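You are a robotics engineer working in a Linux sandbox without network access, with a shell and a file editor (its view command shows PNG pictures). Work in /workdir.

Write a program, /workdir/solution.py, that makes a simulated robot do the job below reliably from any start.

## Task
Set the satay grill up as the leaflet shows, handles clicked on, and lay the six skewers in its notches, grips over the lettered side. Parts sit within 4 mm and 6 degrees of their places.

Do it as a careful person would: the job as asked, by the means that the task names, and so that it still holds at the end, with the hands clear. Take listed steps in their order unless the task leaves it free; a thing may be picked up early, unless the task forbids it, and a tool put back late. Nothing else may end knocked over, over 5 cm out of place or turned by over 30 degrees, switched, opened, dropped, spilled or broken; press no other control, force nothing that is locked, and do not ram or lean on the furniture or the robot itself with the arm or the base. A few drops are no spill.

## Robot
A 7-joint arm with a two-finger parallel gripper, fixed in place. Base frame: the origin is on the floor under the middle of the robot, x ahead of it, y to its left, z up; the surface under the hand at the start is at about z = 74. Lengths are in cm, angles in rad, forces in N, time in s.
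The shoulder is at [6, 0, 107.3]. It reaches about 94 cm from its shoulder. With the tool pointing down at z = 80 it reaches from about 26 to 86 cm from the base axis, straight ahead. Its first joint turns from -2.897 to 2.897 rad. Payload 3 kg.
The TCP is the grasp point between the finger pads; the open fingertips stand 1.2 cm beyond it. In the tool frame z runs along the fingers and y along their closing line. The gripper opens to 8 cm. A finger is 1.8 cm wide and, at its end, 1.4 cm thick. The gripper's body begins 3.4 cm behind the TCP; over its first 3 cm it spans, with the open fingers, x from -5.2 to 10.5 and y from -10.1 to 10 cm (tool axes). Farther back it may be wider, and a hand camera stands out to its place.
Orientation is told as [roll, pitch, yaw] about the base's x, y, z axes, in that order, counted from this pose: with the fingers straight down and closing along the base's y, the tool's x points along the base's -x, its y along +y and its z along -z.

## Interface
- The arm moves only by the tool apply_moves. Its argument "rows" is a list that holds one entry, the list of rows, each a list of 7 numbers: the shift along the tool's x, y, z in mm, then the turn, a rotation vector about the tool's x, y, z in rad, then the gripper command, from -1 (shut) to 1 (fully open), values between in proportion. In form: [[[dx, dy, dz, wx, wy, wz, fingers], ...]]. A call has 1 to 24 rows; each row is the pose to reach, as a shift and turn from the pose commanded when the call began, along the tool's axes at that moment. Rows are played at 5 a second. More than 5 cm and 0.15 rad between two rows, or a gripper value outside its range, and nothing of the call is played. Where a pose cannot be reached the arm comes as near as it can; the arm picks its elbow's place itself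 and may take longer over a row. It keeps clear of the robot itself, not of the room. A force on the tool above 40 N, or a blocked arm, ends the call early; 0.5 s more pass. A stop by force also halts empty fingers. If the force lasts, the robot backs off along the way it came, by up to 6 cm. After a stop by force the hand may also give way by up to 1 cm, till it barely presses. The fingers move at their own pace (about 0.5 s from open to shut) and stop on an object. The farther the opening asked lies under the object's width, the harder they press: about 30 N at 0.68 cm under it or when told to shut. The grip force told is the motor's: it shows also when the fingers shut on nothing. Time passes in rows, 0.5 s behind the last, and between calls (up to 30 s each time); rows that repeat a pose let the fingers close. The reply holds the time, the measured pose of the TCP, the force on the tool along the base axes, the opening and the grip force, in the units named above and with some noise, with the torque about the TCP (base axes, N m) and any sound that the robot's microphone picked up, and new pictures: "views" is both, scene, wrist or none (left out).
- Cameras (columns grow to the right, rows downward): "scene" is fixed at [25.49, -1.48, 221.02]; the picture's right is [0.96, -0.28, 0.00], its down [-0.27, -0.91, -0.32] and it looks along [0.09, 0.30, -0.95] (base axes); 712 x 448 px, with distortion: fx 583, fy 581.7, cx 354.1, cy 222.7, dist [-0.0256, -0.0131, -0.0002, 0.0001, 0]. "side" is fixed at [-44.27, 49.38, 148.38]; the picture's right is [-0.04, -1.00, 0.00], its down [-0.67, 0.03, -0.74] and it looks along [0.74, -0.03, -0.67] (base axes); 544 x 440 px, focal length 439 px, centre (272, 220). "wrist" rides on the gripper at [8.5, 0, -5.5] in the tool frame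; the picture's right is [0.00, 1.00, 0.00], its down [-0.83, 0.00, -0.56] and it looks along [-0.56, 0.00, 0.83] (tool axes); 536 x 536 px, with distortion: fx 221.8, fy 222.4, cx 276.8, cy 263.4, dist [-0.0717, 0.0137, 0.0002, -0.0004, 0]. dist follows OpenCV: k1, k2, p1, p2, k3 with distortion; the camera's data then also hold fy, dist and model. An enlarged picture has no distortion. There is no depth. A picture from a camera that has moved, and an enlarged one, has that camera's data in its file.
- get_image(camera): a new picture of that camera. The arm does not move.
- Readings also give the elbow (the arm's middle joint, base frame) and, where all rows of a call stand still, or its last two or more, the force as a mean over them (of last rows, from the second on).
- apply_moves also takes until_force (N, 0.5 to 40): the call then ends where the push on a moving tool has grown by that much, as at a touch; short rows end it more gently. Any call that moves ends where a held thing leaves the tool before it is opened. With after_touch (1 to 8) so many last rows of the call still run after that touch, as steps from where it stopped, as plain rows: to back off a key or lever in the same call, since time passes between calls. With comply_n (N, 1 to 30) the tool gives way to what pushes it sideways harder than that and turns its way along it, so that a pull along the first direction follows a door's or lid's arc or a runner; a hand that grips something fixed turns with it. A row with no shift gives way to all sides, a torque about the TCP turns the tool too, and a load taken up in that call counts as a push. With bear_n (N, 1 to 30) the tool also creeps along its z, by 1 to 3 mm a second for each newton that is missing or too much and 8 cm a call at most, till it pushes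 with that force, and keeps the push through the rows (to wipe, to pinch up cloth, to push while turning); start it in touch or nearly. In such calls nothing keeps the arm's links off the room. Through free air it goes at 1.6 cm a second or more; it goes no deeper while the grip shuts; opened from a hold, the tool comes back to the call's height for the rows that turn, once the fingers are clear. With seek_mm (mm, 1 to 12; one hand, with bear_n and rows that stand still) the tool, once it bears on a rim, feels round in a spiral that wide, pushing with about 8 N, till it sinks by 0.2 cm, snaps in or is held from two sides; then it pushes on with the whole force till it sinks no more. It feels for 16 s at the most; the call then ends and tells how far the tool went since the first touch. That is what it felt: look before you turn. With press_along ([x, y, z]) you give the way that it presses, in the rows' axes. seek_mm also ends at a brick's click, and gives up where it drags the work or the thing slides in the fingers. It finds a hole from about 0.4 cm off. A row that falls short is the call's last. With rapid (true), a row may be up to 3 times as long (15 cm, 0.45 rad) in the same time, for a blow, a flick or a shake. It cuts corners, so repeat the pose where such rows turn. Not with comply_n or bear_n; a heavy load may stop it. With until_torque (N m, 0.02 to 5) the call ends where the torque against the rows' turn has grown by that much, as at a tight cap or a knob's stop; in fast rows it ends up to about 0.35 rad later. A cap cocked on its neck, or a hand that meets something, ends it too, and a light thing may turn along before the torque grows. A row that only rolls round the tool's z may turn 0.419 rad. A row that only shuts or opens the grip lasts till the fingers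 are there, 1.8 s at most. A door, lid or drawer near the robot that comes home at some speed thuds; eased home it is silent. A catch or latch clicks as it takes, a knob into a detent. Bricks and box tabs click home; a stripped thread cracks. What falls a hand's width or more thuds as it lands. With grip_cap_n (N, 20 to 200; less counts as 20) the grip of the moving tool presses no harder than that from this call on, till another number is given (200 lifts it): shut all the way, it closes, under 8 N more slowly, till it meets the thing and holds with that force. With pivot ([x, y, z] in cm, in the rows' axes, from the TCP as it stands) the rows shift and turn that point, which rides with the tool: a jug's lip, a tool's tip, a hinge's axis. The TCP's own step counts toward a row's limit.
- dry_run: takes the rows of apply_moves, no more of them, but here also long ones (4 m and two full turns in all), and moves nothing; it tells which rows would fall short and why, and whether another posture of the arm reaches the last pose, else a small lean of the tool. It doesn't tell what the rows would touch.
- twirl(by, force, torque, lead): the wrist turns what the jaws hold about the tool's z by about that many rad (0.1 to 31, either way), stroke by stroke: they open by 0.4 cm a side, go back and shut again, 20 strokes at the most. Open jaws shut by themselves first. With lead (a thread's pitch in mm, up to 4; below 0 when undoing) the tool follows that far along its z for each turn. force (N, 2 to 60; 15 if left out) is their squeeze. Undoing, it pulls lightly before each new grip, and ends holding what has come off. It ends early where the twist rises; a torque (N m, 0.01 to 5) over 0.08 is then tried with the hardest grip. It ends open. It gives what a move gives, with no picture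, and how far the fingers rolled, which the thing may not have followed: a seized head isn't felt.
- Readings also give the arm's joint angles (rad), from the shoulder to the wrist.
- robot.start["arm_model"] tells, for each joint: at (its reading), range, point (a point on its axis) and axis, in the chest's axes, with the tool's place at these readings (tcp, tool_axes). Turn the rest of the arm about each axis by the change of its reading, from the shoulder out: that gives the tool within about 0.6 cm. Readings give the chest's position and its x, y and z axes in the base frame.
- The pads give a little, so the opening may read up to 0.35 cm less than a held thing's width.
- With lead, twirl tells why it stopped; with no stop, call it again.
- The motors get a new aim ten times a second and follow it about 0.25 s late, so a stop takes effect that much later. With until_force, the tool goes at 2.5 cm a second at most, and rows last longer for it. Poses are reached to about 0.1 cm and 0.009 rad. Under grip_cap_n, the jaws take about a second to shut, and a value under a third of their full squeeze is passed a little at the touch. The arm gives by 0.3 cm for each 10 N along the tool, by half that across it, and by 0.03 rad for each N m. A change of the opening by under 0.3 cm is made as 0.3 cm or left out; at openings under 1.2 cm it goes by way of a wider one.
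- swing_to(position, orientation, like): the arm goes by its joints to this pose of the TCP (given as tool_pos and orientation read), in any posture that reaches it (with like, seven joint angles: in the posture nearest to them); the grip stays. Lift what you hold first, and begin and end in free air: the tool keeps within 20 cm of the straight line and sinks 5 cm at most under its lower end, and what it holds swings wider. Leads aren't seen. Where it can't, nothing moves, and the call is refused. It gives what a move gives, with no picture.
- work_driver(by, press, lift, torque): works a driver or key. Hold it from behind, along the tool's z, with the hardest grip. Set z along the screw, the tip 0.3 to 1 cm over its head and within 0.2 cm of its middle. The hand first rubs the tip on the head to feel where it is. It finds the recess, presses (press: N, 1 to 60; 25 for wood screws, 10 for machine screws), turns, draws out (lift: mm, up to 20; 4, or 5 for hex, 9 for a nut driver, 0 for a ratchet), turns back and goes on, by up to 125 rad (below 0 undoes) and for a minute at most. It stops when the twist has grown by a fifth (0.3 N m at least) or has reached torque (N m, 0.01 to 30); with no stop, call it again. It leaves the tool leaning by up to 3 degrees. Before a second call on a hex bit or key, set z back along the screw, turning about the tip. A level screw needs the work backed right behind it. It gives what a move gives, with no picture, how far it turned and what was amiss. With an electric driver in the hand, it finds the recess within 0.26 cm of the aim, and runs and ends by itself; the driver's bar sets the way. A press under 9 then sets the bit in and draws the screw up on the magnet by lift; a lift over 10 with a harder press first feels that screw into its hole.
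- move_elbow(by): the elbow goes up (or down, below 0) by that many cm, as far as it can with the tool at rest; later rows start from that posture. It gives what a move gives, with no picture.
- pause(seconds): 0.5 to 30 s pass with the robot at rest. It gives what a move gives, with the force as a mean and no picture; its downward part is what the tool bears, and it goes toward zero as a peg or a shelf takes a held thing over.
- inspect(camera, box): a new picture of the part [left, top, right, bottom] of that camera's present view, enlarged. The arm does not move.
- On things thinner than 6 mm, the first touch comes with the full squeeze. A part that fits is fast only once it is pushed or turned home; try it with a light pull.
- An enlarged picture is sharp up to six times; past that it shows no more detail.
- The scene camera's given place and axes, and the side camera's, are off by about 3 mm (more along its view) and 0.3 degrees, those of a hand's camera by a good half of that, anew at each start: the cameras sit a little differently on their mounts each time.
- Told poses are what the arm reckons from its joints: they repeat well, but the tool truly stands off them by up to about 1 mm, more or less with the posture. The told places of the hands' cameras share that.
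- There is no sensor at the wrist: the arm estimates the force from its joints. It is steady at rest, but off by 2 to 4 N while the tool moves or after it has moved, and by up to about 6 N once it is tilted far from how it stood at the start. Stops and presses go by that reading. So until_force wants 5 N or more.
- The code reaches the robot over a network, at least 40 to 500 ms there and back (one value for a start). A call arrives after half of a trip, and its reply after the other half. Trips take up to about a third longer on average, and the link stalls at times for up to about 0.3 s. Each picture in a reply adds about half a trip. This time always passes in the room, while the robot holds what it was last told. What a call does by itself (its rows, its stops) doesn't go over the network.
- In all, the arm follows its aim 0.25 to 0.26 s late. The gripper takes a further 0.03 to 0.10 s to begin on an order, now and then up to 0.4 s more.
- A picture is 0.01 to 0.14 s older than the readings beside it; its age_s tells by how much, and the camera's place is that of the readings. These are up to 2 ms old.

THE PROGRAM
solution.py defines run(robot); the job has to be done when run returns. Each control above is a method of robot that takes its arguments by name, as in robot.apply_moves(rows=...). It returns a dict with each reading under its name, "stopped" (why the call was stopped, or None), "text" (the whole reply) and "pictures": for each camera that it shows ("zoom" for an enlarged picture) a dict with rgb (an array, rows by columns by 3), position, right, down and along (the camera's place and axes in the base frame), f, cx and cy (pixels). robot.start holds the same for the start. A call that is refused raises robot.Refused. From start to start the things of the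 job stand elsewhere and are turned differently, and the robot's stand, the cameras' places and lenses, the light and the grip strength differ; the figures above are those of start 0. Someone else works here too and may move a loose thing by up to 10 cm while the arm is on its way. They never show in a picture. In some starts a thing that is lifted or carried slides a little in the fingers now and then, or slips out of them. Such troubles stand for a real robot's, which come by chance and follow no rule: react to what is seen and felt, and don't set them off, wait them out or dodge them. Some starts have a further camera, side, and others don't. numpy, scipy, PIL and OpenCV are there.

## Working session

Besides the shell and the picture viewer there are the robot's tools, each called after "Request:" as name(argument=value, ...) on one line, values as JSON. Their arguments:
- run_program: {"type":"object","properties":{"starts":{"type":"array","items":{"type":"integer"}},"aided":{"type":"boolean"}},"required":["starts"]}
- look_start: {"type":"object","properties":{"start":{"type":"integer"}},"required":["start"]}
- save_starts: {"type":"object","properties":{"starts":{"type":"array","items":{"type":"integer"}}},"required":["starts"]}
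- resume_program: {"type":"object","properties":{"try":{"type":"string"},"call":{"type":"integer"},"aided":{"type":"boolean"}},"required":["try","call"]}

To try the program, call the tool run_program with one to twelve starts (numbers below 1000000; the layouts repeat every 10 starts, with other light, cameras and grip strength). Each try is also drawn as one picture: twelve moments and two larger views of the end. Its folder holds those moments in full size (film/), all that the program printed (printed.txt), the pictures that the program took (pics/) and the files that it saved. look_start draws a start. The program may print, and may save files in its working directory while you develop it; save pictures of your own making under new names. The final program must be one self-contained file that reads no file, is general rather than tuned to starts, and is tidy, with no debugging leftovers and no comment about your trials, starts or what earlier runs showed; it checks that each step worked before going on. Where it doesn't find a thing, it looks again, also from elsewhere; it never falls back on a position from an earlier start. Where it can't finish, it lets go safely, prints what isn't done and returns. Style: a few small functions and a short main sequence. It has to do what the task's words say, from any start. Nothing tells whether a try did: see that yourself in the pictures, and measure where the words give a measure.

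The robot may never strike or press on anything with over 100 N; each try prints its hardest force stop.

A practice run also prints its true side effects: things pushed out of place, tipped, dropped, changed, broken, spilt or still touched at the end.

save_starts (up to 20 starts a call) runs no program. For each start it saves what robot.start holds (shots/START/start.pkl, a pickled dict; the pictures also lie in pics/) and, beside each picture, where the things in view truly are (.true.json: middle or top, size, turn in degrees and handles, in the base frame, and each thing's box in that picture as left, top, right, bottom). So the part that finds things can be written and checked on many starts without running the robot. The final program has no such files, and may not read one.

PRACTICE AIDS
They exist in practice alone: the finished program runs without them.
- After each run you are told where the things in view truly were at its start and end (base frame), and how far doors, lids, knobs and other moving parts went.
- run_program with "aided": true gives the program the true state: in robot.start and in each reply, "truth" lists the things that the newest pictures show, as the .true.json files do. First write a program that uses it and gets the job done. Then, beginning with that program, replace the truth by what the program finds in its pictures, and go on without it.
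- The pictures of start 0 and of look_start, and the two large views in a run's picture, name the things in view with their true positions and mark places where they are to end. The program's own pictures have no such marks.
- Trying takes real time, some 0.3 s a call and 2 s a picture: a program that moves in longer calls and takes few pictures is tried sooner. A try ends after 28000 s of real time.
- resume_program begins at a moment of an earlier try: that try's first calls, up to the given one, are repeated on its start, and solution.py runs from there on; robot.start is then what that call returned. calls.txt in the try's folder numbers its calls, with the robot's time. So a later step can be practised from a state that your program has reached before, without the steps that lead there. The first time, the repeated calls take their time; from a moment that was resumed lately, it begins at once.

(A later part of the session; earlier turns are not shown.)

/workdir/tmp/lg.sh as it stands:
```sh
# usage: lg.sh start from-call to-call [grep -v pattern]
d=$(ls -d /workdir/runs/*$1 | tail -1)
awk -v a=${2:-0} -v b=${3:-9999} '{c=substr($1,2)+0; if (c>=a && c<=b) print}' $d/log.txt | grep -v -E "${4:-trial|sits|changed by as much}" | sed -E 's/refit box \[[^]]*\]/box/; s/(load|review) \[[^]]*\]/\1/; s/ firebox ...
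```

```bash
cd /workdir; cat src/d_arm.py src/e_bench.py
```

```text
# ---------------------------------------------------------------- the arm

DOWN = np.diag([-1.0, 1.0, -1.0, 1.0])
FINGERTIP = 1.2
TWIST_MIDDLE, TWIST_RANGE = 0.78, 2.65
WRIST_BALL = 7.5 * unit(np.array(list(itertools.product(np.linspace(-1, 1, 7), np.linspace(-1, 1, 7), [-0.6]))))


def tool_at(x, y, z, yaw=0.0, pitch=0.0, roll=0.0):
    """A tool pose; at zero angles it points down, with the camera on its -x side."""
    return pose(x, y, z, yaw, pitch, roll) @ DOWN


def tips_at(x, y, z, yaw=0.0, pitch=0.0):
    """The tool pose that has the lowest edge of the fingertips at a point."""
    T = tool_at(0, 0, 0, yaw, pitch)
    return shifted(T, *([x, y, z] - apply(T, [0.9 * np.sign(-pitch), 0, FINGERTIP])))


class Arm:
    def __init__(self, robot):
        self.robot, self.reply = robot, robot.start
        self.shoulder = np.array(robot.start['chest position']) + robot.start['arm_model']['point'][1]
        self.cameras = {name: Camera() for name in robot.start['pictures']}
        self.asked_opening = self.opening

    @property
    def tool(self):
        return tool_at(*self.reply['tool_pos'], *self.reply['orientation'][::-1])

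    @property
    def opening(self):
        return self.reply['opening']

    def wrist(self, T):
        inwards = unit(apply(inv(T), self.shoulder)[:2])
        return apply(T, [*(8.8 * inwards), -20.7])

    def reaches(self, T):
        """Whether the wrist stays well inside its range of distance and twist."""
        x, y, _ = apply(inv(T), self.shoulder)
        stretch = self.wrist(T) - self.shoulder
        return norm(stretch[:2]) > 21.5 and norm(stretch) < 71 and abs(wrap(np.arctan2(y, x) - TWIST_MIDDLE)) < TWIST_RANGE

    def polar(self, T):
        """A pose as bearing and radius from the shoulder, height, twist and lean."""
        x, y, _ = T[:3, 3] - self.shoulder
        bearing = np.arctan2(y, x)
        turn = Rotation.from_matrix((pose(yaw=-bearing) @ T @ DOWN)[:3, :3])
        twist = TWIST_MIDDLE + wrap(2 * np.arctan2(*turn.as_quat()[2:]) - TWIST_MIDDLE)
        lean = (turn * Rotation.from_euler('z', -twist)).as_rotvec()
        return np.array([bearing, np.hypot(x, y), T[2, 3], twist, *lean[:2]])

    def from_polar(self, bearing, radius, z, twist=0.0, *lean):
        lean = lean or (0.0, 0.0)
        return pose(*self.shoulder[:2], z, bearing) @ step_pose([radius, 0, 0, *lean, 0]) @ tool_at(0, 0, 0, twist)

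    def arc(self, A, B):
        """Poses from A to B, going round the shoulder."""
        start, change = self.polar(A), self.polar(B) - self.polar(A)
        turn = np.hypot(change[0] + change[3], norm(change[4:]))
        count = int(max(np.hypot(change[0] * (start[1] + max(change[1], 0)), norm(change[1:3])) / 3, turn / 0.11)) + 1
        return [self.from_polar(*(start + change * i / count)) for i in range(count + 1)]

    @staticmethod
    def line(A, B, pace):
        """Poses from A to B, at most `pace` cm apart."""
        step = step_between(A, B)
        count = int(np.ceil(max(norm(step[:3]) / pace, norm(step[3:]) / min(0.12, 0.08 * pace), 1)))
        return [A @ step_pose(step * (i + 1) / count) for i in range(count)]

    def command(self, control, **arguments):
        try:
            self.reply = control(**arguments)
        except self.robot.Refused as refusal:
            raise Trouble(f'a move was refused ({refusal})') from None

    def follow(self, path, **options):
        """Play a list of poses; returns whether it ran to its end."""
        fingers = float(np.clip(self.asked_opening / 4 - 1, -1, 1))
        for first in range(0, len(path), 24):
            tool = self.tool
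            rows = [[*(step_between(tool, T) * [10, 10, 10, 1, 1, 1]).tolist(), fingers] for T in path[first:first + 24]]
            self.command(self.robot.apply_moves, rows=[rows], **options)
            note_reply(self.reply, path[first:first + 24][-1])  #DEV
            if self.reply['stopped'] or norm(step_between(self.tool, path[first:first + 24][-1])[:3]) > 1.5:
                return False
        return True

    def move(self, T, pace=2.5, **options):
        return self.follow(self.line(self.tool, T, pace), **options)

    def settle(self, T):
        """Go to a pose close by, and trim away what the arm falls short of it."""
        for _ in range(3):
            error = step_between(self.tool, T)
            if norm(error[:3]) < 0.06 and norm(error[3:]) < 0.006:
                break
            self.move(T, 1.0)

    def rise(self, height, pace=2.0, **options):
        return self.move(shifted(self.tool, z=height), pace, **options)

    def set_opening(self, opening, **options):
        self.asked_opening = opening
        self.follow([self.tool] * 2, **options)

    def grips(self, width):
        """Whether the fingers press on something of that width."""
        return self.reply['finger_force'] > 2.5 and -min(0.45, width / 2) < self.opening - width < 0.3

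    def heard(self, sound):
        return sound in str(self.reply.get('heard'))

    def look(self, name='wrist'):
        reply = self.robot.get_image(camera=name)
        note_picture(self, name); dev_truth(reply)  #DEV
        return View(reply['pictures'][name], self.cameras[name], [(hand_shape(round(self.opening, 1)), self.tool)])


# ---------------------------------------------------------------- what stands where

# How far a pose may be off, along and about the thing's own axes.
FIRM = [0.1, 0.1, 0.03, 0.005, 0.005, 0.01]
SLID = [0.5, 0.1, 0.6, 0.02, 0.1, 0.015]
FLAT = [1, 1, 0.03, 0.005, 0.005, 0.1]
PROPPED = [1, 1, 0.15, 0.005, 0.02, 0.1]
ASKEW = [1, 1, 1, 0.2, 0.15, 0.1]


@dataclass(eq=False)
class Thing:
    """A thing at a place, which is counted from its holder if it stands in one; `home` is where it was first seen."""
    kind: Kind
    place: np.ndarray = None
    holder: 'Thing' = None
    seat: Seat = None
    home: np.ndarray = None
    was_lost: bool = False

    @property
    def pose(self):
        return self.holder.pose @ self.place if self.holder else self.place

    def put(self, T, holder=None, seat=None):
        self.place, self.holder, self.seat = inv(holder.pose) @ T if holder else T, holder, seat

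    @property
    def grip_point(self):
        """The middle of the top of the piece that it is held by."""
        return apply(self.pose, [self.kind.hold.along[0], 0, self.kind.hold.top])


class Ground:
    """The height of the table and of the things on it, cell by cell."""
    CELL, CELLS = 0.2, 800

    def __init__(self, centre, things):
        self.origin = centre[:2] - self.CELL * self.CELLS / 2
        self.tops = {0: np.full((self.CELLS,) * 2, centre[2], np.float32)}
        for thing in things:
            for solid, planes in zip(thing.kind.shape.solids, thing.kind.shape.planes):
                self.stamp(apply(thing.pose, solid.corners), planes @ inv(thing.pose))

    def cells(self, points):
        return np.clip(np.round((points[..., :2] - self.origin) / self.CELL).astype(int), 0, self.CELLS - 1)

    def stamp(self, corners, planes):
        low, high = self.cells(corners.min(axis=0) - 0.5), self.cells(corners.max(axis=0) + 0.5)
        x, y = (self.origin[i] + self.CELL * np.arange(low[i], high[i]) for i in (0, 1))
        top, bottom = np.inf, -np.inf
        for nx, ny, nz, offset in planes:
            z = (0.08 * np.hypot(nx, ny) - offset - nx * x[:, None] - ny * y) / (nz or 1e-9)
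            top, bottom = (np.minimum(top, z), bottom) if nz >= 0 else (top, np.maximum(bottom, z))
        patch = self.tops[0][low[0]:high[0], low[1]:high[1]]
        patch[:] = np.where((top >= bottom) & (top > patch), top, patch)

    def height(self, points, berth=0):
        """The greatest height within `berth` of each point."""
        if berth not in self.tops:
            disc = cv2.getStructuringElement(cv2.MORPH_ELLIPSE, (2 * round(berth / self.CELL) + 1,) * 2)
            self.tops[berth] = cv2.dilate(self.tops[0], disc)
        return self.tops[berth][tuple(np.moveaxis(self.cells(points), -1, 0))]

    def overlap(self, points, berth):
        """How far the points would have to rise to be clear."""
        return (self.height(points, berth) - points[:, 2]).max(initial=-np.inf)


class Bench:
    """The arm, and what it knows about the things before it."""

    def __init__(self, robot):
        self.arm = Arm(robot)
        self.box, self.things, self.table = Thing(FIREBOX), [], []
        self.missing = [Thing(kind) for kind in (LEAFLET, BOARD, STAND, GRATE, HANDLE, LOG, SHRIMP, VEGETABLE)
                        for _ in range(kind.count)]
        self.held = self.grip = self.taken_from = None
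        self.bumps = []
        self.centre = np.array([*self.arm.tool[:2, 3], TABLE])

    def loose(self, kind):
        return [thing for thing in self.things if thing.kind is kind and not thing.seat]

    def empty(self, seats):
        return [seat for seat in seats if all(thing.seat is not seat for thing in self.things)]

    def forget(self, thing):
        """Mark a thing as one that has to be looked for."""
        thing.put(thing.pose)
        thing.was_lost = True
        self.things.remove(thing)
        self.missing.append(thing)

    def enter(self, thing, T):
        """Mark a missing thing as found; the stand brings its rails, and takes back one that has dropped into it."""
        thing.put(T)
        self.missing.remove(thing)
        self.things.append(thing)
        if thing.home is None:
            thing.home = T
            self.things += [Thing(RAIL, slot, thing, home=T @ slot) for slot in STAND_SLOTS if thing.kind is STAND]
        for stand in self.loose(STAND) if thing.kind is RAIL else ():
            if any(norm(apply(inv(stand.pose @ slot), T[:3, 3])[1:]) < 0.4 for slot in STAND_SLOTS):
                thing.put(T, stand)

    def over_box(self, thing):
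        return (np.abs(apply(inv(self.box.pose), thing.pose[:3, 3])[:2]) < [PEG_X + 1, WIDTH]).all()

    def overhang(self, point):
        """How far a point lies outside the stretch of table that things have been seen to stand on."""
        return (ConvexHull(self.table).equations @ [*point, 1]).max()

    def ground(self, *without):
        return Ground(self.centre, [thing for thing in self.things if thing not in (self.held, *without)])

    def neighbours(self, thing):
        """Shapes and poses of what may hide a thing's edges."""
        rails = [(RAIL.shape, thing.pose @ slot) for slot in STAND_SLOTS if thing.kind is STAND and thing not in self.things]
        return rails + [(other.kind.shape, other.pose) for other in self.things if other is not thing
                        and other.kind not in (LEAFLET, BOARD) and distance(other.pose, thing.pose) < 35]

    def is_free(self, T, opening, ground, berth=0.2):
        """Whether the arm reaches a pose, with the fingers, the hand and the wrist clear."""
        if not self.arm.reaches(T):
            return False
        skin = hand_shape(round(opening, 1)).skin
        fingers, body = apply(T, skin[skin[:, 2] > -3.3]), apply(T, skin[(skin[:, 2] <= -3.3) & (skin[:, 2] > -11)])
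        return ground.overlap(fingers, berth) < 0.2 and ground.overlap(np.vstack([body, self.arm.wrist(T) + WRIST_BALL]), 0.8) < -0.3

    def travel(self, T, opening=8):
        """Go to a pose: straight up, round the shoulder no higher than is needed, and straight down.

        Empty fingers take the given opening once they are up.
        """
        arm, ground = self.arm, self.ground()
        opening = arm.asked_opening if self.held else opening
        load = hand_shape(round(max(arm.opening, opening), 1)).skin
        if self.held:
            load = np.vstack([load, apply(inv(self.grip), self.held.kind.shape.skin)])
        path = arm.arc(arm.tool, T)
        clouds = [np.vstack([apply(P, load), arm.wrist(P) + WRIST_BALL]) for P in path]
        z = [P[2, 3] + max(0, 1.5 + ground.overlap(cloud, 2.0), self.centre[2] + 5 - cloud[:, 2].min()) for P, cloud in zip(path, clouds)]
        z = ndimage.maximum_filter1d(z, 3)
        z = np.minimum(np.maximum.accumulate(z), np.maximum.accumulate(z[::-1])[::-1])
        path = [shifted(P, z=height - P[2, 3]) for P, height in zip(path, z)]
        legs = [[P for A, B in zip(path, path[1:]) for P in arm.line(A, B, 3.5)]]
        legs = [arm.line(arm.tool, path[0], 2.0)] + legs + [arm.line(path[-1], T, 2.0)]
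        for leg in legs:
            if norm(step_between(arm.tool, leg[-1])) > 0.3 and not arm.follow(leg):
                raise Trouble(f'the arm was stopped on its way ({arm.reply["stopped"]})')
            arm.asked_opening = opening

    def straighten(self):
        """Bring the elbow back on top if it has wandered off sideways."""
        arm = self.arm
        if abs(arm.reply['joint angles'][2]) > 1.2:
            bearing = arm.polar(self.box.pose)[0]
            self.travel(arm.from_polar(bearing, 45, self.centre[2] + 34))
            note('STRAIGHTEN', arm.reply['joint angles']); DEV['calls'] += 1  #DEV
            arm.command(arm.robot.swing_to, position=arm.reply['tool_pos'], orientation=arm.reply['orientation'],
                        like=[bearing, 0, 0, 2.3, 0, 1.1, 0])

    def look_from(self, T):
        self.travel(T)
        return self.arm.look()

    # ------------------------------------------------------------ finding the firebox

    def find_box(self):
        """Spot the firebox, from other places if need be, and measure it; returns the views taken."""
        arm = self.arm
        bearing, _, z = arm.polar(arm.tool)[:3]
        for turn in (0, -0.7, 0.7, -1.3, 1.3, 0.1):
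            if turn:
                self.travel(arm.from_polar(np.clip(bearing + turn, -1.8, 1.8), 45, max(z, TABLE + 34)))
            spots = [spot for name in ('scene', 'wrist') for spot in Chart(arm.look(name), self.centre, 70).spot(FIREBOX, 0.75)]
            if spots:
                self.box.put(max(spots, key=lambda spot: spot[0])[1])
                self.things, self.centre = [self.box], self.box.pose[:3, 3].copy()
                if views := self.measure_box():
                    return views
        raise Trouble('the firebox was not found')

    def measure_box(self):
        """Fit the firebox and the hand camera's mount together; returns the views taken, or None if that fails."""
        arm, box = self.arm, self.box
        bearing = arm.polar(box.pose)[0]
        views = [self.look_from(tool_at(*self.centre + [0, 0, height], bearing + twist) @ pose(9))
                 for twist, height in ((-1.5, 26), (0, 20), (1.5, 26), (3.1, 21))]
        spots = Chart(views[0], self.centre, 30).spot(FIREBOX)[:1]
        found = max((fit(FIREBOX.shape, T, views, [2, 2, 0.1, 1e-4, 1e-4, 0.1], 1.6) for T in [box.pose, *(T for _, T in spots)]),
                    key=lambda found: found.support)
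        note('rough box', found, FIREBOX)  #DEV
        box.put(max((found.pose, found.pose @ pose(yaw=PI)), key=lambda T: lettering(T, views)))
        if not (found.good(0.25) and (rim := self.feel_rim())):
            return None
        found = fit(FIREBOX.shape, pose(*box.pose[:2, 3], rim - RIM, heading(box.pose)), views,
                    [1, 1, 0.01, 1e-4, 1e-4, 0.1], 0.8, mount_slack=[0.2] * 3 + [0.004] * 3)
        note('box', found, FIREBOX, six(arm.cameras['wrist'].mount))  #DEV
        box.put(found.pose)
        self.centre = box.pose[:3, 3].copy()
        return views

    def feel_rim(self):
        """The height of the rim, by a light touch; None if it is not felt."""
        arm = self.arm
        rim = max((apply(self.box.pose, [0, side * (WIDTH - WALL / 2), RIM]) for side in SIDES), key=lambda point: norm(point[:2]))
        self.travel(tips_at(*rim + [0, 0, 1.0], heading(arm.tool @ DOWN)), 0)
        arm.rise(-2.0, 0.1, until_force=6)
        return arm.tool[2, 3] - FINGERTIP if arm.reply['stopped'] else None

    def view_box(self, twist=0.0):
        """Look down into the firebox and bring its place up to date, hunting for it if it has been moved."""
        arm, box = self.arm, self.box
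        yaw = min((heading(box.pose) + side * PI / 2 for side in SIDES), key=lambda yaw: abs(wrap(yaw - arm.polar(box.pose)[0])))
        view = self.look_from(tool_at(*box.pose[:3, 3] + [0, 0, RIM + 13], yaw + twist))
        if self.held:
            self.held.put(arm.tool @ inv(self.grip))
        if not self.refit_box(view):
            found = best_fit(fit(FIREBOX.shape, T, [view], [2, 2, 0.01, 1e-4, 1e-4, 0.1], 2.0) for T in scatter(box.pose, 7, 0.3))
            note('HUNTED box', found, FIREBOX)  #DEV
            if not found.good(0.3):
                raise Trouble('the firebox is not where it was')
            box.put(found.pose)
        return view

    def refit_box(self, view):
        """Trim the firebox's place; returns False if the view shows that it is not there."""
        found = fit(FIREBOX.shape, self.box.pose, [view], [0.2, 0.2, 0.03, 1e-4, 1e-4, 0.005], 0.5, self.neighbours(self.box))
        note('refit box', found, FIREBOX)  #DEV
        if found.good(0.4):
            self.box.put(found.pose)
        return found.support >= 0.5 or found.points < 60

    def refit_load(self):
        """See how the held part sits in the fingers, and where the firebox is."""
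        thing = self.held
        if not self.arm.grips(thing.kind.hold.width):
            raise Trouble(f'the {thing.kind.name} has slipped')
        view = self.arm.look()
        thing.put(self.arm.tool @ inv(self.grip))
        found = fit_sparingly(thing.kind.shape, thing.pose, [view], [(FIRM, 0.3), (SLID, 1.2)], self.neighbours(thing))
        note('load', found, thing.kind, 'moved', inv(thing.pose) @ found.pose)  #DEV
        if found.good(0.4):
            thing.put(found.pose)
            self.grip = inv(found.pose) @ self.arm.tool
        return self.refit_box(view)

    # ------------------------------------------------------------ finding the loose things

    def search(self, views=()):
        """Look for the missing things: round the place of one that was lost, then over the whole table."""
        arm = self.arm
        for lost in [thing for thing in self.missing if thing.place is not None][:1]:
            close = [self.look_from(T) for T in self.viewpoints(lost.pose)]
            self.take_stock(close)
            if lost in self.missing and close:
                self.rummage(lost, close)
        for turns, radius, height in (((-0.55, 0.55), 52, 36), ((-1.0, 0, 1.0), 46, 30)):
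            if not any(thing.kind.hold for thing in self.missing):
                break
            views, bearings = list(views), arm.polar(self.box.pose)[0] + np.array(turns)
            for bearing in min(bearings, bearings[::-1], key=lambda order: abs(order[0] - arm.polar(arm.tool)[0])):
                views += [self.look_from(arm.from_polar(bearing, radius, self.centre[2] + height)), arm.look('scene')]
            self.take_stock(views)

    def viewpoints(self, T):
        """Three poses from which the hand's camera looks at a place from different sides."""
        bearing, radius = self.arm.polar(T)[:2]
        ground = self.ground()
        poses = [self.arm.from_polar(bearing, np.clip(radius, 32, 60), self.centre[2] + 22, twist) @ pose(4)
                 for twist in np.linspace(-1.3, 2.5, 9)]
        poses = [T for T in poses if self.is_free(T, 8, ground)]
        return poses[::max((len(poses) - 1) // 2, 1)]

    def take_stock(self, views):
        """Place the missing things that these views show."""
        charts = [Chart(view, self.centre, min(65, 1.3 * (view.eye[2] - self.centre[2]) + distance(view.frame, self.box.pose)))
                  for view in views]
        close = [view for view in views if view.camera is self.arm.cameras['wrist']]
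        for kind in dict.fromkeys(thing.kind for thing in self.missing):
            spots = sorted((spot for chart in charts for spot in self.sightings(kind, chart)), key=lambda spot: -spot[0])
            finds = [(score, self.refit(Thing(kind, self.at_rest(kind, T)), close, 1.6))
                     for score, T in apart(spots)[:kind.count + 5] if not self.taken(kind, T)]
            note('finds', kind, [(round(score, 2), round(found.support, 2), found.points) for score, found in finds])  #DEV
            for score, found in sorted(finds, key=lambda find: -find[0] - find[1].support):
                wanted = [thing for thing in self.missing if thing.kind is kind]
                if wanted and found.good(max(0.4, 1.15 - score)) and not self.taken(kind, found.pose):
                    self.enter(wanted[0], found.pose)
                    note('seen', found, kind)  #DEV
        self.table += [corner[:2] for thing in self.things for corner in apply(thing.pose, thing.kind.shape.solids[0].corners)]

    def rummage(self, thing, views):
        """Hunt for a lost thing round its last place; a rail may stand or lie."""
        kinds = (RAIL, FALLEN_RAIL) if thing.kind in (RAIL, FALLEN_RAIL) else (thing.kind,)
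        finds = [(kind, best_fit(self.hunt(kind, level(thing.pose), views, self.neighbours(thing)))) for kind in kinds]
        kind, found = max(finds, key=lambda find: find[1].support)
        for k, f in finds: note('RUMMAGED', f, k)  #DEV
        if found.good(0.65, 100):
            thing.kind = kind
            resting = self.refit(thing, views, 1.0, self.at_rest(kind, found.pose))
            note('resting', resting, kind)  #DEV
            self.enter(thing, resting.pose if resting.support > found.support - 0.1 else found.pose)

    def hunt(self, kind, around, views, others):
        """Fits on top of whatever lies round a place; then the best of them again, shifted lengthwise or turned about."""
        ground, shape, tried = self.ground(), kind.shape, []

        def fit_at(T):
            found = fit(shape, shifted(T, z=ground.overlap(apply(T, shape.skin), 0)), views, ASKEW, 2.0, others)
            sunk = apply(found.pose, shape.skin)[:, 2].min() < self.centre[2] - 0.4
            tried.append(replace(found, support=0.0) if sunk or self.taken(kind, found.pose) else found)
            return tried[-1]

        yield from map(fit_at, scatter(around, 5, 0.6))
        for found in sorted(tried, key=Fit.merit)[-5:]:
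            yield from (fit_at(level(found.pose) @ pose(x, yaw=yaw)) for x in np.arange(-9, 10, 1.5) for yaw in (0, PI))

    def taken(self, kind, T, but=None):
        """Whether a thing of that kind is known to lie there already."""
        offsets = [inv(thing.pose) @ T for thing in self.things if thing.kind is kind and thing is not but]
        return any(abs(D[0, 3]) < kind.shape.corners[:, 0].max() and abs(D[1, 3]) < 2.2
                   and abs(np.sin(PI * heading(D) / kind.period)) < 0.3 for D in offsets)

    def sightings(self, kind, chart):
        """Spots that are neither behind the firebox or leaflet nor under the robot."""
        screens = [(thing.kind.shape, thing.pose) for thing in self.things
                   if thing.kind in (FIREBOX, LEAFLET) and thing.kind is not kind]
        return [(score, T) for score, T in (chart.spot(kind) if kind.patches else ())
                if self.arm.polar(T)[1] > 20 and chart.view.clear_to(T[:3, 3] + [0, 0, 2.5], screens)]

    def at_rest(self, kind, T):
        """A thing at a spot; a skewer's food and its grip each lie on the table or on the board."""
        T = pose(*T[:2, 3], self.centre[2] + kind.rest, heading(T))
        for board in self.loose(BOARD) if kind.rest else ():
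            ends = apply(inv(board.pose) @ T, [[-1.5, 0, 0], [kind.hold.along[0], 0, 0]])
            food, grip = BOARD_SIZE[2] * (np.abs(ends[:, :2]) < BOARD_SIZE[:2]).all(axis=1)
            T = shifted(T, z=food) @ pose(pitch=max(grip - food - 0.2, 0) / -kind.hold.along[0])
        return T

    def refit(self, thing, views, reach, guess=None):
        """Fit a thing near its place or a guess; with several views a part may also turn out to lie askew."""
        trials = [(PROPPED if thing.kind.rest else FLAT, reach)] + [(ASKEW, 2.0)] * bool(len(views) > 1 and thing.kind.hold)
        return fit_sparingly(thing.kind.shape, thing.pose if guess is None else guess, views, trials, self.neighbours(thing))

    def likely_places(self, thing, view):
        """Where a thing may be now: at its place, else further along its slot or at a spot nearby that looks like it."""
        yield thing.pose
        if thing.holder:
            yield from (thing.pose @ pose(side * x) for x in (1.5, 3, 4.5, 6, 7.5) for side in SIDES)
        for _, T in self.sightings(thing.kind, Chart(view, [*thing.pose[:2, 3], self.centre[2]], 26))[:3]:
            if distance(T, thing.pose) < 14 and not self.taken(thing.kind, T, thing):
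                turn = thing.kind.period * round(wrap(heading(thing.pose) - heading(T)) / thing.kind.period)
                yield self.at_rest(thing.kind, T @ pose(yaw=turn))

    def locate(self, thing, view):
        """Find a thing in a close view; if it is not at its place or near it, it is missed from now on."""
        if thing.holder:
            self.locate(thing.holder, view)
        found = best_fit((self.refit(thing, [view], 1.0, T) for T in self.likely_places(thing, view)), 40)
        note('locate', found, thing.kind)  #DEV
        if not found.good(0.5):
            self.forget(thing)
            raise Trouble(f'the {thing.kind.name} is not where it was')
        thing.put(found.pose, thing.holder)


def scatter(T, spread, turn, count=250):
    """Poses strewn ever wider round one."""
    throws = np.random.default_rng(0).normal(size=(count, 3)) * [spread, spread, turn] * np.linspace(0, 1, count)[:, None] ** 0.5
    return [T @ pose(x, y, 0, yaw) for x, y, yaw in throws]


def best_fit(fits, enough=300):
    """The first convincing one of many fits, else the best."""
    tried = []
    for found in fits:
        if found.good(0.84, enough / 2):
            return found
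        tried.append(found)
    return max(tried, key=lambda found: found.merit(enough))


def apart(spots):
    """The spots, less those that lie on an earlier one."""
    return [(score, T) for i, (score, T) in enumerate(spots) if all(distance(T, U) > 2 for _, U in spots[:i])]


def lettering(box, views):
    """How much print there is on the firebox's -y wall."""
    view = min(views, key=lambda view: apply(inv(box), view.eye)[1])
    x, z = np.meshgrid(np.arange(-10, 10, 0.1), np.arange(3.2, 8.8, 0.2))
    light = view.colours(apply(box, np.stack([x, np.full_like(x, -WIDTH), z], -1)))[..., 0]
    return np.std(light - ndimage.uniform_filter1d(light, 30, axis=1))


def hole_contrast(handle, view, side):
    """How dark the places of the two peg holes are on a side of a handle, or on its top (side 0)."""
    x, y = np.meshgrid(np.arange(-3.6, 3.6, 0.1), np.arange(-0.5, 0.6, 0.1))
    face = handle @ pose(z=1.15, roll=-side * PI / 2) @ pose(z=1.15)
    light = view.colours(apply(face, np.stack([x, y, 0 * x], -1)))[..., 0]
    darkness = np.median(light, axis=1, keepdims=True) - light
    return min(darkness[np.abs(x - end * PEG_Y) < 0.5].max() for end in SIDES)
```

```bash
cd /workdir; cat src/f_plans.py; cat src/b_parts.py; cat tmp/x6.py; cat tmp/sum.sh
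```

```text
# ---------------------------------------------------------------- planning

@dataclass
class Plan:
    """Where the tool meets a thing, in the thing's frame; then it is to be slid by `shift` or put at `goal`."""
    thing: Thing
    grip: np.ndarray
    opening: float
    goal: np.ndarray = None
    shift: np.ndarray = None

    @property
    def tool(self):
        return self.thing.pose @ self.grip


def grips(kind):
    """The tool's poses for pinching a part, in the part's frame, the best first."""
    hold = kind.hold
    return [tool_at(x, 0, hold.tips + FINGERTIP * np.cos(pitch) + 0.9 * abs(np.sin(pitch)), yaw, pitch)
            for pitch in hold.pitches for x in hold.along for yaw in hold.yaws]


def presses(kind):
    """The tool's poses for pressing on top of a part, in the part's frame, the best first."""
    spots = [*((x, kind.hold.top) for x in kind.hold.along), *kind.hold.ledges]
    return [tips_at(x, 0, z, yaw, pitch * DEG)
            for pitch in (0, 15, -15, 25, 35, 45) for x, z in spots for yaw in np.arange(24) * PI / 12]


def ways_in(bench, holder, seats):
    """The pairs of grip and goal (in the holder's frame) with which the hand can fill one of the seats."""
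    ways = []
    for seat in seats:
        kind, opening = seat.kind, seat.kind.hold.width + seat.kind.hold.release
        ground = bench.ground(*(thing for thing in bench.things if thing.kind is kind))
        goals = [seat.place @ pose(yaw=yaw) for yaw in np.arange(0, 2 * PI, kind.period)]
        ways += [(grip, goal) for grip in grips(kind) for goal in goals
                 if bench.is_free(shifted(holder.pose @ goal @ grip, z=seat.drop), opening, ground, 0)]
    if not ways:
        raise Trouble('the place for the next part is out of reach')
    return ways


def plan_grasp(bench, thing, ways, ground, shift=(0, 0), rooms=(1.6, 0.8, 0.35)):
    """The best grasp of a thing as it would lie after a shift, away from where the hand has bumped; None if there is none."""
    for room, (grip, goal) in itertools.product(rooms, ways):
        T, opening = shifted(thing.pose @ grip, *shift), thing.kind.hold.width + room
        if all(distance(T, bump) > 1.8 for bump in bench.bumps) and bench.is_free(T, opening, ground, 0.2 * (room > 0.5)):
            return Plan(thing, grip, opening, goal)
    return None


def slides(bench, parts, ways, ground, obstacles):
    """Free shifts along the table after which the parts can be grasped with room to spare, the shortest first."""
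    skin = np.vstack([apply(thing.pose, thing.kind.shape.skin) for thing in {*parts, parts[0].holder or parts[0]}])
    middle = skin.mean(axis=0)[:2]
    skin = skin[obstacles.height(skin, 0.2) < skin[:, 2] + 1]
    step, overhang = max(obstacles.overlap(skin, 0.2) + 0.1, 0.4), max(bench.overhang(middle) + 0.5, -2)
    found = []
    for bearing in np.arange(36) * PI / 18:
        graspable = 0
        for length in range(1, 35):
            shift = length * np.array([np.cos(bearing), np.sin(bearing)])
            if obstacles.overlap(skin + [*shift, 0], 0.2) > step or bench.overhang(middle + shift) > overhang:
                break
            graspable = graspable + 1 if all(plan_grasp(bench, part, ways, ground, shift, [1.6]) for part in parts) else 0
            if graspable == 3:
                found.append(shift)
                break
    return sorted(found, key=norm)


def plan_slide(bench, thing, shifts, ground):
    """The first of the shifts that the hand can follow: the stand is held by an end block, the rest pressed on top."""
    opening = STAND.hold.width + 1.6 if thing.kind is STAND else 0.0
    holds = [grip for grip in (grips(STAND) if opening else presses(thing.kind)) if bench.is_free(thing.pose @ grip, opening, ground)]
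    for shift, grip in itertools.product(shifts, holds):
        shares = np.linspace(1, 0, int(norm(shift)) + 2)
        if all(bench.is_free(shifted(thing.pose @ grip, *share * shift), opening, ground) for share in shares):
            return Plan(thing, grip, opening, shift=shift)
    return None


def plan_fetch(bench, kind, ways):
    """A grasp of a part in one of these ways; failing that, a slide that brings one within grasp."""
    parts = sorted(bench.loose(kind), key=lambda part: bench.arm.polar(pose(*part.grip_point))[1])
    parts = [part for part in parts if bench.over_box(part)] or parts
    for part in parts:
        if plan := plan_grasp(bench, part, ways, bench.ground(part)):
            return plan
    pushable = [thing for thing in bench.things if thing.kind.hold and thing.kind is not STAND and not thing.holder]
    for pushed in ([], pushable):
        for part in parts:
            mover = part.holder or part
            cargo = [other for other in parts if (other.holder or other) is mover]
            ground = bench.ground(mover, *cargo)
            if plan := plan_slide(bench, mover, slides(bench, cargo, ways, ground, bench.ground(mover, *cargo, *pushed)), ground):
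                return plan
    bench.bumps.clear()
    raise Trouble(f'no {kind.name} can be reached' if parts else f'no {kind.name} was found')


# ---------------------------------------------------------------- the kit

# The firebox: origin on the table, x along it, the lettered side towards -y.
TABLE = 74.0
LENGTH, WIDTH, WALL, FLOOR, RIM = 14.5, 7.3, 0.4, 2.0, 10.0
TAB, PEG_TOP, PEG_X, PEG_Y = 6.45, 7.85, 16.3, 2.4
LEDGE, SLOT_FLOOR, SLOT_Y = 4.2, 8.2, 6.32
NOTCHES = 4.5 * (np.arange(6) - 2.5)
NOTCH_FLOOR = 2.7
SIDES = (-1, 1)
STAND_SLOTS = [pose(0, 2.2 * side, 0.5) for side in SIDES]
BOARD_SIZE = (12.3, 15.3, 0.8)


def firebox_shape():
    solids = []
    for side in SIDES:
        for x, y in ((LENGTH, (side * (WIDTH - WALL), side * WIDTH)), ((side * (LENGTH - WALL), side * LENGTH), WIDTH)):
            solids += [block(x, y, (RIM - 0.02, RIM), 'teal'), block(x, y, (FLOOR, RIM - 0.02), 'lining', traced=False)]
        solids += [block(LENGTH, (side * (WIDTH - 0.02), side * WIDTH), (FLOOR, RIM), 'teal'),
                   block((side * (LENGTH - 0.02), side * LENGTH), WIDTH, (FLOOR, RIM), 'teal'),
                   block((side * LENGTH, side * 17.5), 3.5, (TAB - 0.3, TAB), 'steel', traced=False)]
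        solids += [block((side * 12.7, side * (LENGTH - WALL)), (end * 5.8, end * (WIDTH - WALL)), (7.7, RIM + 0.2),
                         'steel', traced=False) for end in SIDES]
    return Shape(solids + [block(LENGTH, WIDTH, (FLOOR, FLOOR + 1), 'lining', traced=False)], 0.8)


def grate_shape():
    bars = [block((x - 0.35, x + 0.35), 13.8, (0, 0.6), 'black', 0.05) for x in (-5.0, -1.67, 1.67, 5.0)]
    ribs = [block(5.4, (y - half, y + half), (0, 1.35), 'black', 0.1)
            for y, half in ((-11.9, 0.3), (-6.6, 0.3), (0, 0.55), (6.6, 0.3), (11.9, 0.3))]
    return Shape(bars + ribs + [block(2.0, 0.5, (1.0, 4.5), 'black', 0.2)], 0.7)


def rail_shape():
    solids = [block(13.95, 0.15, (0, NOTCH_FLOOR), 'steel')]
    for left, right in zip(np.r_[-14.67, NOTCHES], np.r_[NOTCHES, 14.67]):
        tooth = [(max(left + 0.4, -13.95), NOTCH_FLOOR), (left + 0.72, 3.6), (right - 0.72, 3.6),
                 (min(right - 0.4, 13.95), NOTCH_FLOOR)]
        solids += [prism(tooth, 1, 0.15, 'steel'), block((left + 0.72, right - 0.72), 0.15, (3.59, 3.6), 'steel')]
    return Shape(solids + [block((x - 0.4, x + 0.4), 0.15, (2.69, NOTCH_FLOOR), 'steel') for x in NOTCHES])


def fallen_rail_shape():
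    """The rail lying flat, its teeth towards +y."""
    return Shape([Solid(apply(pose(0, -1.8, 0.15, roll=-PI / 2), solid.corners), 'sheet') for solid in rail_shape().solids])


def skewer_shape(food_width, food_height):
    """Origin on the stick in the middle of the food, x towards the tip."""
    point = [(8.4, -0.28), (8.4, 0.28), (9.2, 0.1), (9.2, -0.1)]
    return Shape([block((-13.88, -9.25), 0.68, 0.58, 'brown', 0.25), block((-9.25, 8.4), 0.28, 0.1, 'bamboo'),
                  prism(point, 2, 0.1, 'bamboo'), block(5.15, food_width / 2, food_height / 2, 'food', traced=False)], 0.3)


@lru_cache(64)
def hand_shape(opening):
    """The hand in the tool's frame."""
    solids = [prism([(-2.0, -3.4), (2.0, -3.4), (2.7, -10.6), (-2.7, -10.6)], 1, 10.2, 'white'),
              block((-5.2, -2.0), 1.7, (-8.2, -4.5), 'white'),
              prism([(9.4, -4.6), (10.9, -6.6), (9.0, -8.0), (7.6, -6.0)], 1, 1.6, 'camera'),
              block(4.6, (-9.2, 9.2), (-14.5, -10.6), 'white')]
    for side in SIDES:
        inner, outer = side * opening / 2, side * (opening / 2 + 1.4)
        shank = [(inner + side * 0.8, -0.55), (outer, -0.55), (outer + side * 1.1, -2.3),
                 (outer + side * 1.1, -3.4), (inner + side * 0.8, -3.4)]
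        solids += [block(0.9, (inner, outer), (-0.55, 1.2), 'black'), prism(shank, 0, 1.05, 'white')]
    for solid in solids:
        solid.traced = False
    return Shape(solids)


def leaflet_shape():
    """The leaning sheet and the wall behind it; origin under the sheet's lower edge."""
    return Shape([prism([(0, 0), (14.9, 25.7), (16, 25.7), (16, 0)], 0, 21, 'paper'),
                  block(70, (16, 30), (0, 27), 'paper', traced=False)], 1.5)


def log_shape():
    return Shape([prism([(1.95 * np.cos(a), 1.7 + 1.95 * np.sin(a)) for a in np.arange(6) * PI / 3], 0, 4.25, 'charcoal')], 0.3)


def handle_shape():
    return Shape([block(4.2, 1.1, (0, 1.35), 'brown'), block(4.2, 1.1, (1.3, 2.4), 'brown', 0.25)], 0.25)


def stand_shape():
    return Shape([block(9, 4, (0, 0.5), 'wood'), *(block((side * 7, side * 9), 4, (0, 1.5), 'wood') for side in SIDES)])


@dataclass(frozen=True)
class Patch:
    """Seen from above at height z, the material fills the rectangles inside and is absent from those outside."""
    material: str
    z: float
    inside: tuple
    outside: tuple


def ring(x, y, width):
    """Four rectangles round one of half widths x and y."""
    return (*(((side * x, side * (x + width)), y) for side in SIDES),
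            *((x + width, (side * y, side * (y + width))) for side in SIDES))


def stripes(places, half_width, y):
    return tuple(((x - half_width, x + half_width), y) for x in places)


def leaflet_patches():
    """Three rows of drawings and the title."""
    rows = [Patch('ink', 1.73 * y, stripes((-13.6, 0, 13.6), 3, (y - 0.8, y + 0.8)),
                  stripes((-19.9, -6.8, 6.8, 19.9), 1, (y - 1, y + 1))) for y in (2.35, 6.5, 10.8)]
    return rows + [Patch('ink', 24.3, stripes([-11.5], 8.5, (13.7, 14.4)), stripes([9.5], 9.5, (13.7, 14.4)))]


def skewer_patches(food):
    return [Patch('brown', 1.6, stripes([-11.6], 2.2, 0.5), (((-14, -9.2), (1.1, 1.9)), ((-14, -9.2), (-1.9, -1.1)))),
            Patch('food', 1.8, ((5, 1.2),), ((8, (2.0, 2.6)), (8, (-2.6, -2.0)), *stripes((-6.4, 6.4), 0.6, 2))),
            Patch(food, 1.8, stripes((-3.75, 3.75), 1.25, 1.2), ())]


@dataclass(frozen=True)
class Hold:
    """How a part is pinched: its width and top there, the fingertips' height, and the choices of place and angle.

    The fingers open by `release` to let it go; `ledges` are further places (x, z) where it may be pressed on.
    They close to `shut`, with at most `force` newtons.
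    """
    width: float
    top: float
    tips: float
    along: tuple = (0.0,)
    pitches: tuple = (0.0,)
    yaws: tuple = (0.0, PI)
    release: float = 1.2
    ledges: tuple = ()
    shut: float = 0.0
    force: float = 200.0


@dataclass(eq=False)
class Kind:
    """A kind of thing; it looks the same again after a turn by `period`, and its origin rests `rest` above its support."""
    name: str
    count: int
    shape: Shape
    patches: list
    hold: Hold = None
    period: float = PI
    rest: float = 0.0


SKEWER_HOLD = Hold(1.4, 0.58, -0.55, (-11.0, -10.2, -12.6), (0.0, 15 * DEG, -15 * DEG, 30 * DEG),
                   ledges=((-7.2, 0.1), (7.2, 0.1)), shut=1.03, force=20.0)
FIREBOX = Kind('firebox', 1, firebox_shape(), [Patch('wood', RIM, ((13.8, 6.6),), ring(14.4, 7.2, 1.2))])
LEAFLET = Kind('leaflet', 1, leaflet_shape(), leaflet_patches(), period=2 * PI)
BOARD = Kind('board', 1, Shape([block(*BOARD_SIZE[:2], (0, BOARD_SIZE[2]), 'white')], 0.8),
             [Patch('white', 0.8, ring(10.8, 13.8, 1.2), ring(12.7, 15.7, 1.2))])
STAND = Kind('rail stand', 1, stand_shape(), [Patch('wood', 0.8, ((8.7, 3.7),), ring(9.7, 4.7, 1.5))],
             Hold(2.0, 1.5, 0.7, (8.0, -8.0), yaws=(PI / 2, -PI / 2)))
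HANDLE = Kind('handle', 2, handle_shape(), [Patch('brown', 1.3, ((4.0, 1.0),), ring(4.8, 1.9, 1.0))],
              Hold(2.2, 2.4, 1.2, (0.0, -2.0, 2.0), release=0.3))
GRATE = Kind('grate', 1, grate_shape(),
             [Patch('black', 0.5, stripes((-5.0, -1.67, 1.67, 5.0), 0.35, 13.5), stripes((-6.7, -3.33, 0, 3.33, 6.7), 0.5, 13.5))],
             Hold(1.0, 4.5, 2.8, pitches=(0.0, 15 * DEG)))
LOG = Kind('log', 4, log_shape(), [Patch('black', 1.8, ((4.0, 1.6),), ring(4.9, 2.5, 0.8))],
           Hold(3.9, 3.4, 1.2, (0.0, -3.3, 3.3), release=0.3))
RAIL = Kind('rail', 2, rail_shape(), [], Hold(0.3, 3.6, 2.3))
FALLEN_RAIL = Kind('fallen rail', 0, fallen_rail_shape(), [], Hold(3.6, 0.3, -0.05, release=0.7), 2 * PI)
SHRIMP = Kind('shrimp skewer', 4, skewer_shape(3.3, 1.4), skewer_patches('orange'), SKEWER_HOLD, 2 * PI, 0.7)
VEGETABLE = Kind('vegetable skewer', 2, skewer_shape(2.9, 1.7), skewer_patches('green'), SKEWER_HOLD, 2 * PI, 0.8)


@dataclass(eq=False)
class Seat:
    """A place in the firebox; its part goes in by the poses in `way`, is let go `drop` above it and may look `play` off."""
    kind: Kind
    place: np.ndarray
    drop: float = 0.05
    play: float = 0.3
    way: tuple = ()


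def skewer_seats(*notches):
    return [Seat(VEGETABLE if i % 3 == 1 else SHRIMP, pose(NOTCHES[i], 0, SLOT_FLOOR + NOTCH_FLOOR + 0.15, PI / 2), play=0.2)
            for i in notches]


HANDLE_SEATS = [Seat(HANDLE, pose(side * PEG_X, 0, TAB, PI / 2), RIM + 0.12 - TAB - HANDLE.hold.tips) for side in SIDES]
GRATE_SEATS = [Seat(GRATE, pose(0, 0, LEDGE, PI / 2))]
LOG_SEATS = [Seat(LOG, pose(side * x, 0, LEDGE + 0.6, PI / 2), drop) for x, drop in ((9.33, 0.05), (3.85, 1.1)) for side in SIDES]
END_FIRST = (*(pose(x, 0, z, pitch=3.5 * DEG) for x, z in ((-0.45, 3.4), (-0.45, 1.85), (0.25, 1.85))), pose(0.15, 0, 1.2))
RAIL_SEATS = [Seat(RAIL, pose(0, side * SLOT_Y, SLOT_FLOOR), play=0.6, way=END_FIRST) for side in SIDES]
SKEWER_SEATS = skewer_seats(1, 0, 2, 4, 3, 5)
SEATS = HANDLE_SEATS + GRATE_SEATS + LOG_SEATS + RAIL_SEATS + SKEWER_SEATS

# A fallen rail is laid aslant on the edge of the rail stand's blocks, where it comes to lean with its teeth up.
RAIL_PROPS = [Seat(FALLEN_RAIL, pose(yaw=yaw) @ pose(0, -4, 1.5, roll=slant * DEG) @ pose(0, -0.5))
              for slant in (20, 14, 7, 0) for yaw in (0, PI)]
def run(robot):
    bench = Bench(robot); dev_start(robot, bench); dice = dev_dice(robot)
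    plan = {'handle': []}; dev_drops(plan); global pick; real = pick; seen = set()
    def pick(bench, p):
        real(bench, p); plan['handle'][:] = [] if p.thing in seen else [int(dice.choice([2, 3, 4, 6, 8]))]; seen.add(p.thing)
    bench.search(bench.find_box())
    follow = Arm.follow
    try:
        insist(bench, fill, HANDLE_SEATS)
    except Trouble as t: note('STOPPED', t)
    note('END', [(t['centre'][2], t['tilt']) for t in robot.get_image(camera='scene')['truth'] if 'handle' in t['name']])
# usage: sum.sh run-number : troubles and the end of each start
for d in /workdir/runs/$1_start*; do echo "== ${d##*/}"; grep -E "TROUBLE|END|HUNTED|left the tool|thud|crack" $d/log.txt | sed -E 's/ q \[.*//; s/; the commanded pose is now the measured one//; s/ off \[[^]]*\] F.*//' | grep -v "TROUBLE the arm was stopped on its way (stopped in row [0-9]*: the held" | cut -c1-${W:-200} | head -${N:-12}; grep -A12 Traceback $d/printed.txt | tail -5; done
```

```bash
cd /workdir; W=220 sh tmp/lg.sh 045_start29 20 140 | grep -v "finds\|seen" | head -110
```

```text
[24] PLAN handle [6.07 63.34 74.03 53.5 -0.05 0.] grip [0. 0. 2.4 0. 0. 0.] 3.800 None
[27] locate [6.21 63.41 74.04 53.32 -0.04 0.] s=1.00 n=166 err=[-0.1 -0.1 0. 0.3] handle
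[29] locate [6.22 63.43 74.04 53.22 -0.04 -0.04] s=0.99 n=134 err=[-0.1 -0.1 0. 0.2] handle
[32] pinch handle 0.043 2.110 43.100
[34] FORCED DROP handle [14.39 61.98 82.51 -101.88 0.08 -179.66]
[35] TROUBLE the arm was stopped on its way (None)
[43] PLAN handle [12.62 62.12 75.27 71.42 0.37 1.06] grip [2. 0. 2.4 0. 0. 0.] 3.800 None
[46] locate [12.66 62.19 75.27 71.59 0.37 1.06] s=0.95 n=148 err=[0. 0. 0.1 -0.4] handle
[48] locate [12.68 62.21 75.28 71.7 0.36 1.06] s=0.97 n=88 err=[0. 0. 0.1 -0.3] handle
[52] pinch handle -0.015 2.130 43.400
[63] locate [5.92 63.36 74.03 53.09 -0.05 0.04] s=1.00 n=100 err=[0. -0.1 0. 0.1] handle
[63] holes -1 0.164 -0.002
[65] locate [6.07 63.27 74.02 53.34 -0.04 0.] s=0.99 n=102 err=[0. 0.1 0. 0.3] handle
[65] holes 1 0.112 0.002
[65] PLAN handle [6.07 63.27 74.02 53.34 -0.04 0.] grip [0. 0. 2.4 0. 0. 0.] 3.800 None
[67] locate [6.03 63.34 74.02 53.3 -0.03 0.01] s=1.00 n=166 err=[0. 0. 0. 0.3] handle
[69] locate [6.07 63.38 74.02 53.12 -0.02 -0.04] s=1.00 n=134 err=[-0.1 0. 0. 0.1] handle
[72] pinch handle -0.011 2.110 43.000
[76] load s=0.89 n=76 err=[0. 0.1 0.3 -0.3] handle moved [-0.09 0.05 -0.02 -0.19 -0.02 -0.03]
[76] box s=0.52 n=92 err=[0.1 0. 0.1 -0.4]
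[78] load s=0.90 n=74 err=[0. 0.1 0.3 0.2] tilt=1 handle moved [-0.03 -0.08 -0.02 0.09 0. 0.]
[78] box s=0.63 n=69 err=[0.1 0. 0.1 -0.5]
[83] load s=0.95 n=74 err=[0. 0. 0.2 0.4] tilt=1 handle moved [0.02 0.04 -0.02 0.16 0.04 -0.03]
[83] box s=0.53 n=44 err=[0.1 0. 0.1 -0.4]
[83] lowered -0.046
[88] press True 0.050 [-1.2, -1.2, 4.7]
[89] PLAN handle [21.37 41.66 74.09 132.84 0.13 0.06] grip [0. 0. 3.6 -120. 0. 0.] 0.000 [-7. 0.]
[92] locate [21.51 41.69 74.08 133.21 0.12 0.01] s=1.00 n=107 err=[0. 0. 0.1 0.2] handle
[94] locate [21.51 41.7 74.07 133.09 0.1 -0.03] s=1.00 n=106 err=[0. 0. 0.1 0.1] handle
[99] PLAN handle [14.58 41.76 74.07 133.09 0.1 -0.03] grip [0. 0. 2.4 0. 0. 0.] 3.800 None
[101] locate [14.47 41.79 74.08 132.87 0.09 -0.02] s=0.97 n=156 err=[-0.1 0. 0.1 -0.1] handle
[103] locate [14.46 41.83 74.08 132.83 0.05 -0.06] s=0.99 n=124 err=[-0.1 0.1 0.1 -0.2] handle
[109] pinch handle 0.019 2.110 42.700
[111] FORCED DROP handle [15.18 42.86 82.33 -40.56 0.07 -179.72]
[112] TROUBLE the arm was stopped on its way (None)
[120] PLAN handle [14.57 41.84 74.07 135.33 0. -0.02] grip [0. 0. 2.4 0. 0. 0.] 3.800 None
[123] locate [14.5 41.92 74.08 135.34 -0.01 -0.01] s=0.96 n=166 err=[-0.2 0. 0.1 0.3] handle
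[125] locate [14.49 41.95 74.08 135.22 -0.04 -0.06] s=1.00 n=134 err=[-0.2 0. 0.1 0.2] handle
[128] pinch handle -0.001 2.110 42.700
[131] reply at [21.48 41.94 80.24 -47.3 0.4 -177.59] off [-0.12 -0.27 -0.74 0.04 -0.01 0.] F [3.8, -1.1, 13.0]
[132] reply at [21.47 41.94 80.25 -47.3 0.52 -177.71] off [-0.12 -0.26 -0.75 0.04 -0.01 0.] F [3.9, 1.2, 28.9]
[133] reply stopped in row 1: the force on the tool passed its limit at 46 N (the readings are from after the stop) at [21.17 41.48 81.22 -47.59 1.49 -174.1] off [0.01 0.27 -1.72 0.1 -0.03 0.01] F [-1.4, -5.9, -2.2]
[134] reply stopped in row 1: the force on the tool passed its limit at 76 N (the readings are from after the stop) at [21.2 41.51 80.84 -47.47 0.92 -175.36] off [0.01 0.23 -1.34 0.08 -0.02 0.01] F [-0.2, -2.0, 0.0]
[135] reply stopped in row 1: the force on the tool passed its limit at 40 N (the readings are from after the stop) at [21.44 41.85 80.3 -47.59 0.57 -177.02] off [-0.07 -0.18 -3.8 0.05 -0.01 0.01] F [1.9, 0.3, -1.3]
[140] locate [22.13 43.24 74.05 140.47 0.01 0.03] s=0.93 n=100 err=[0. -0.1 0. 0.5] handle
[140] holes -1 0.087 -0.006
```

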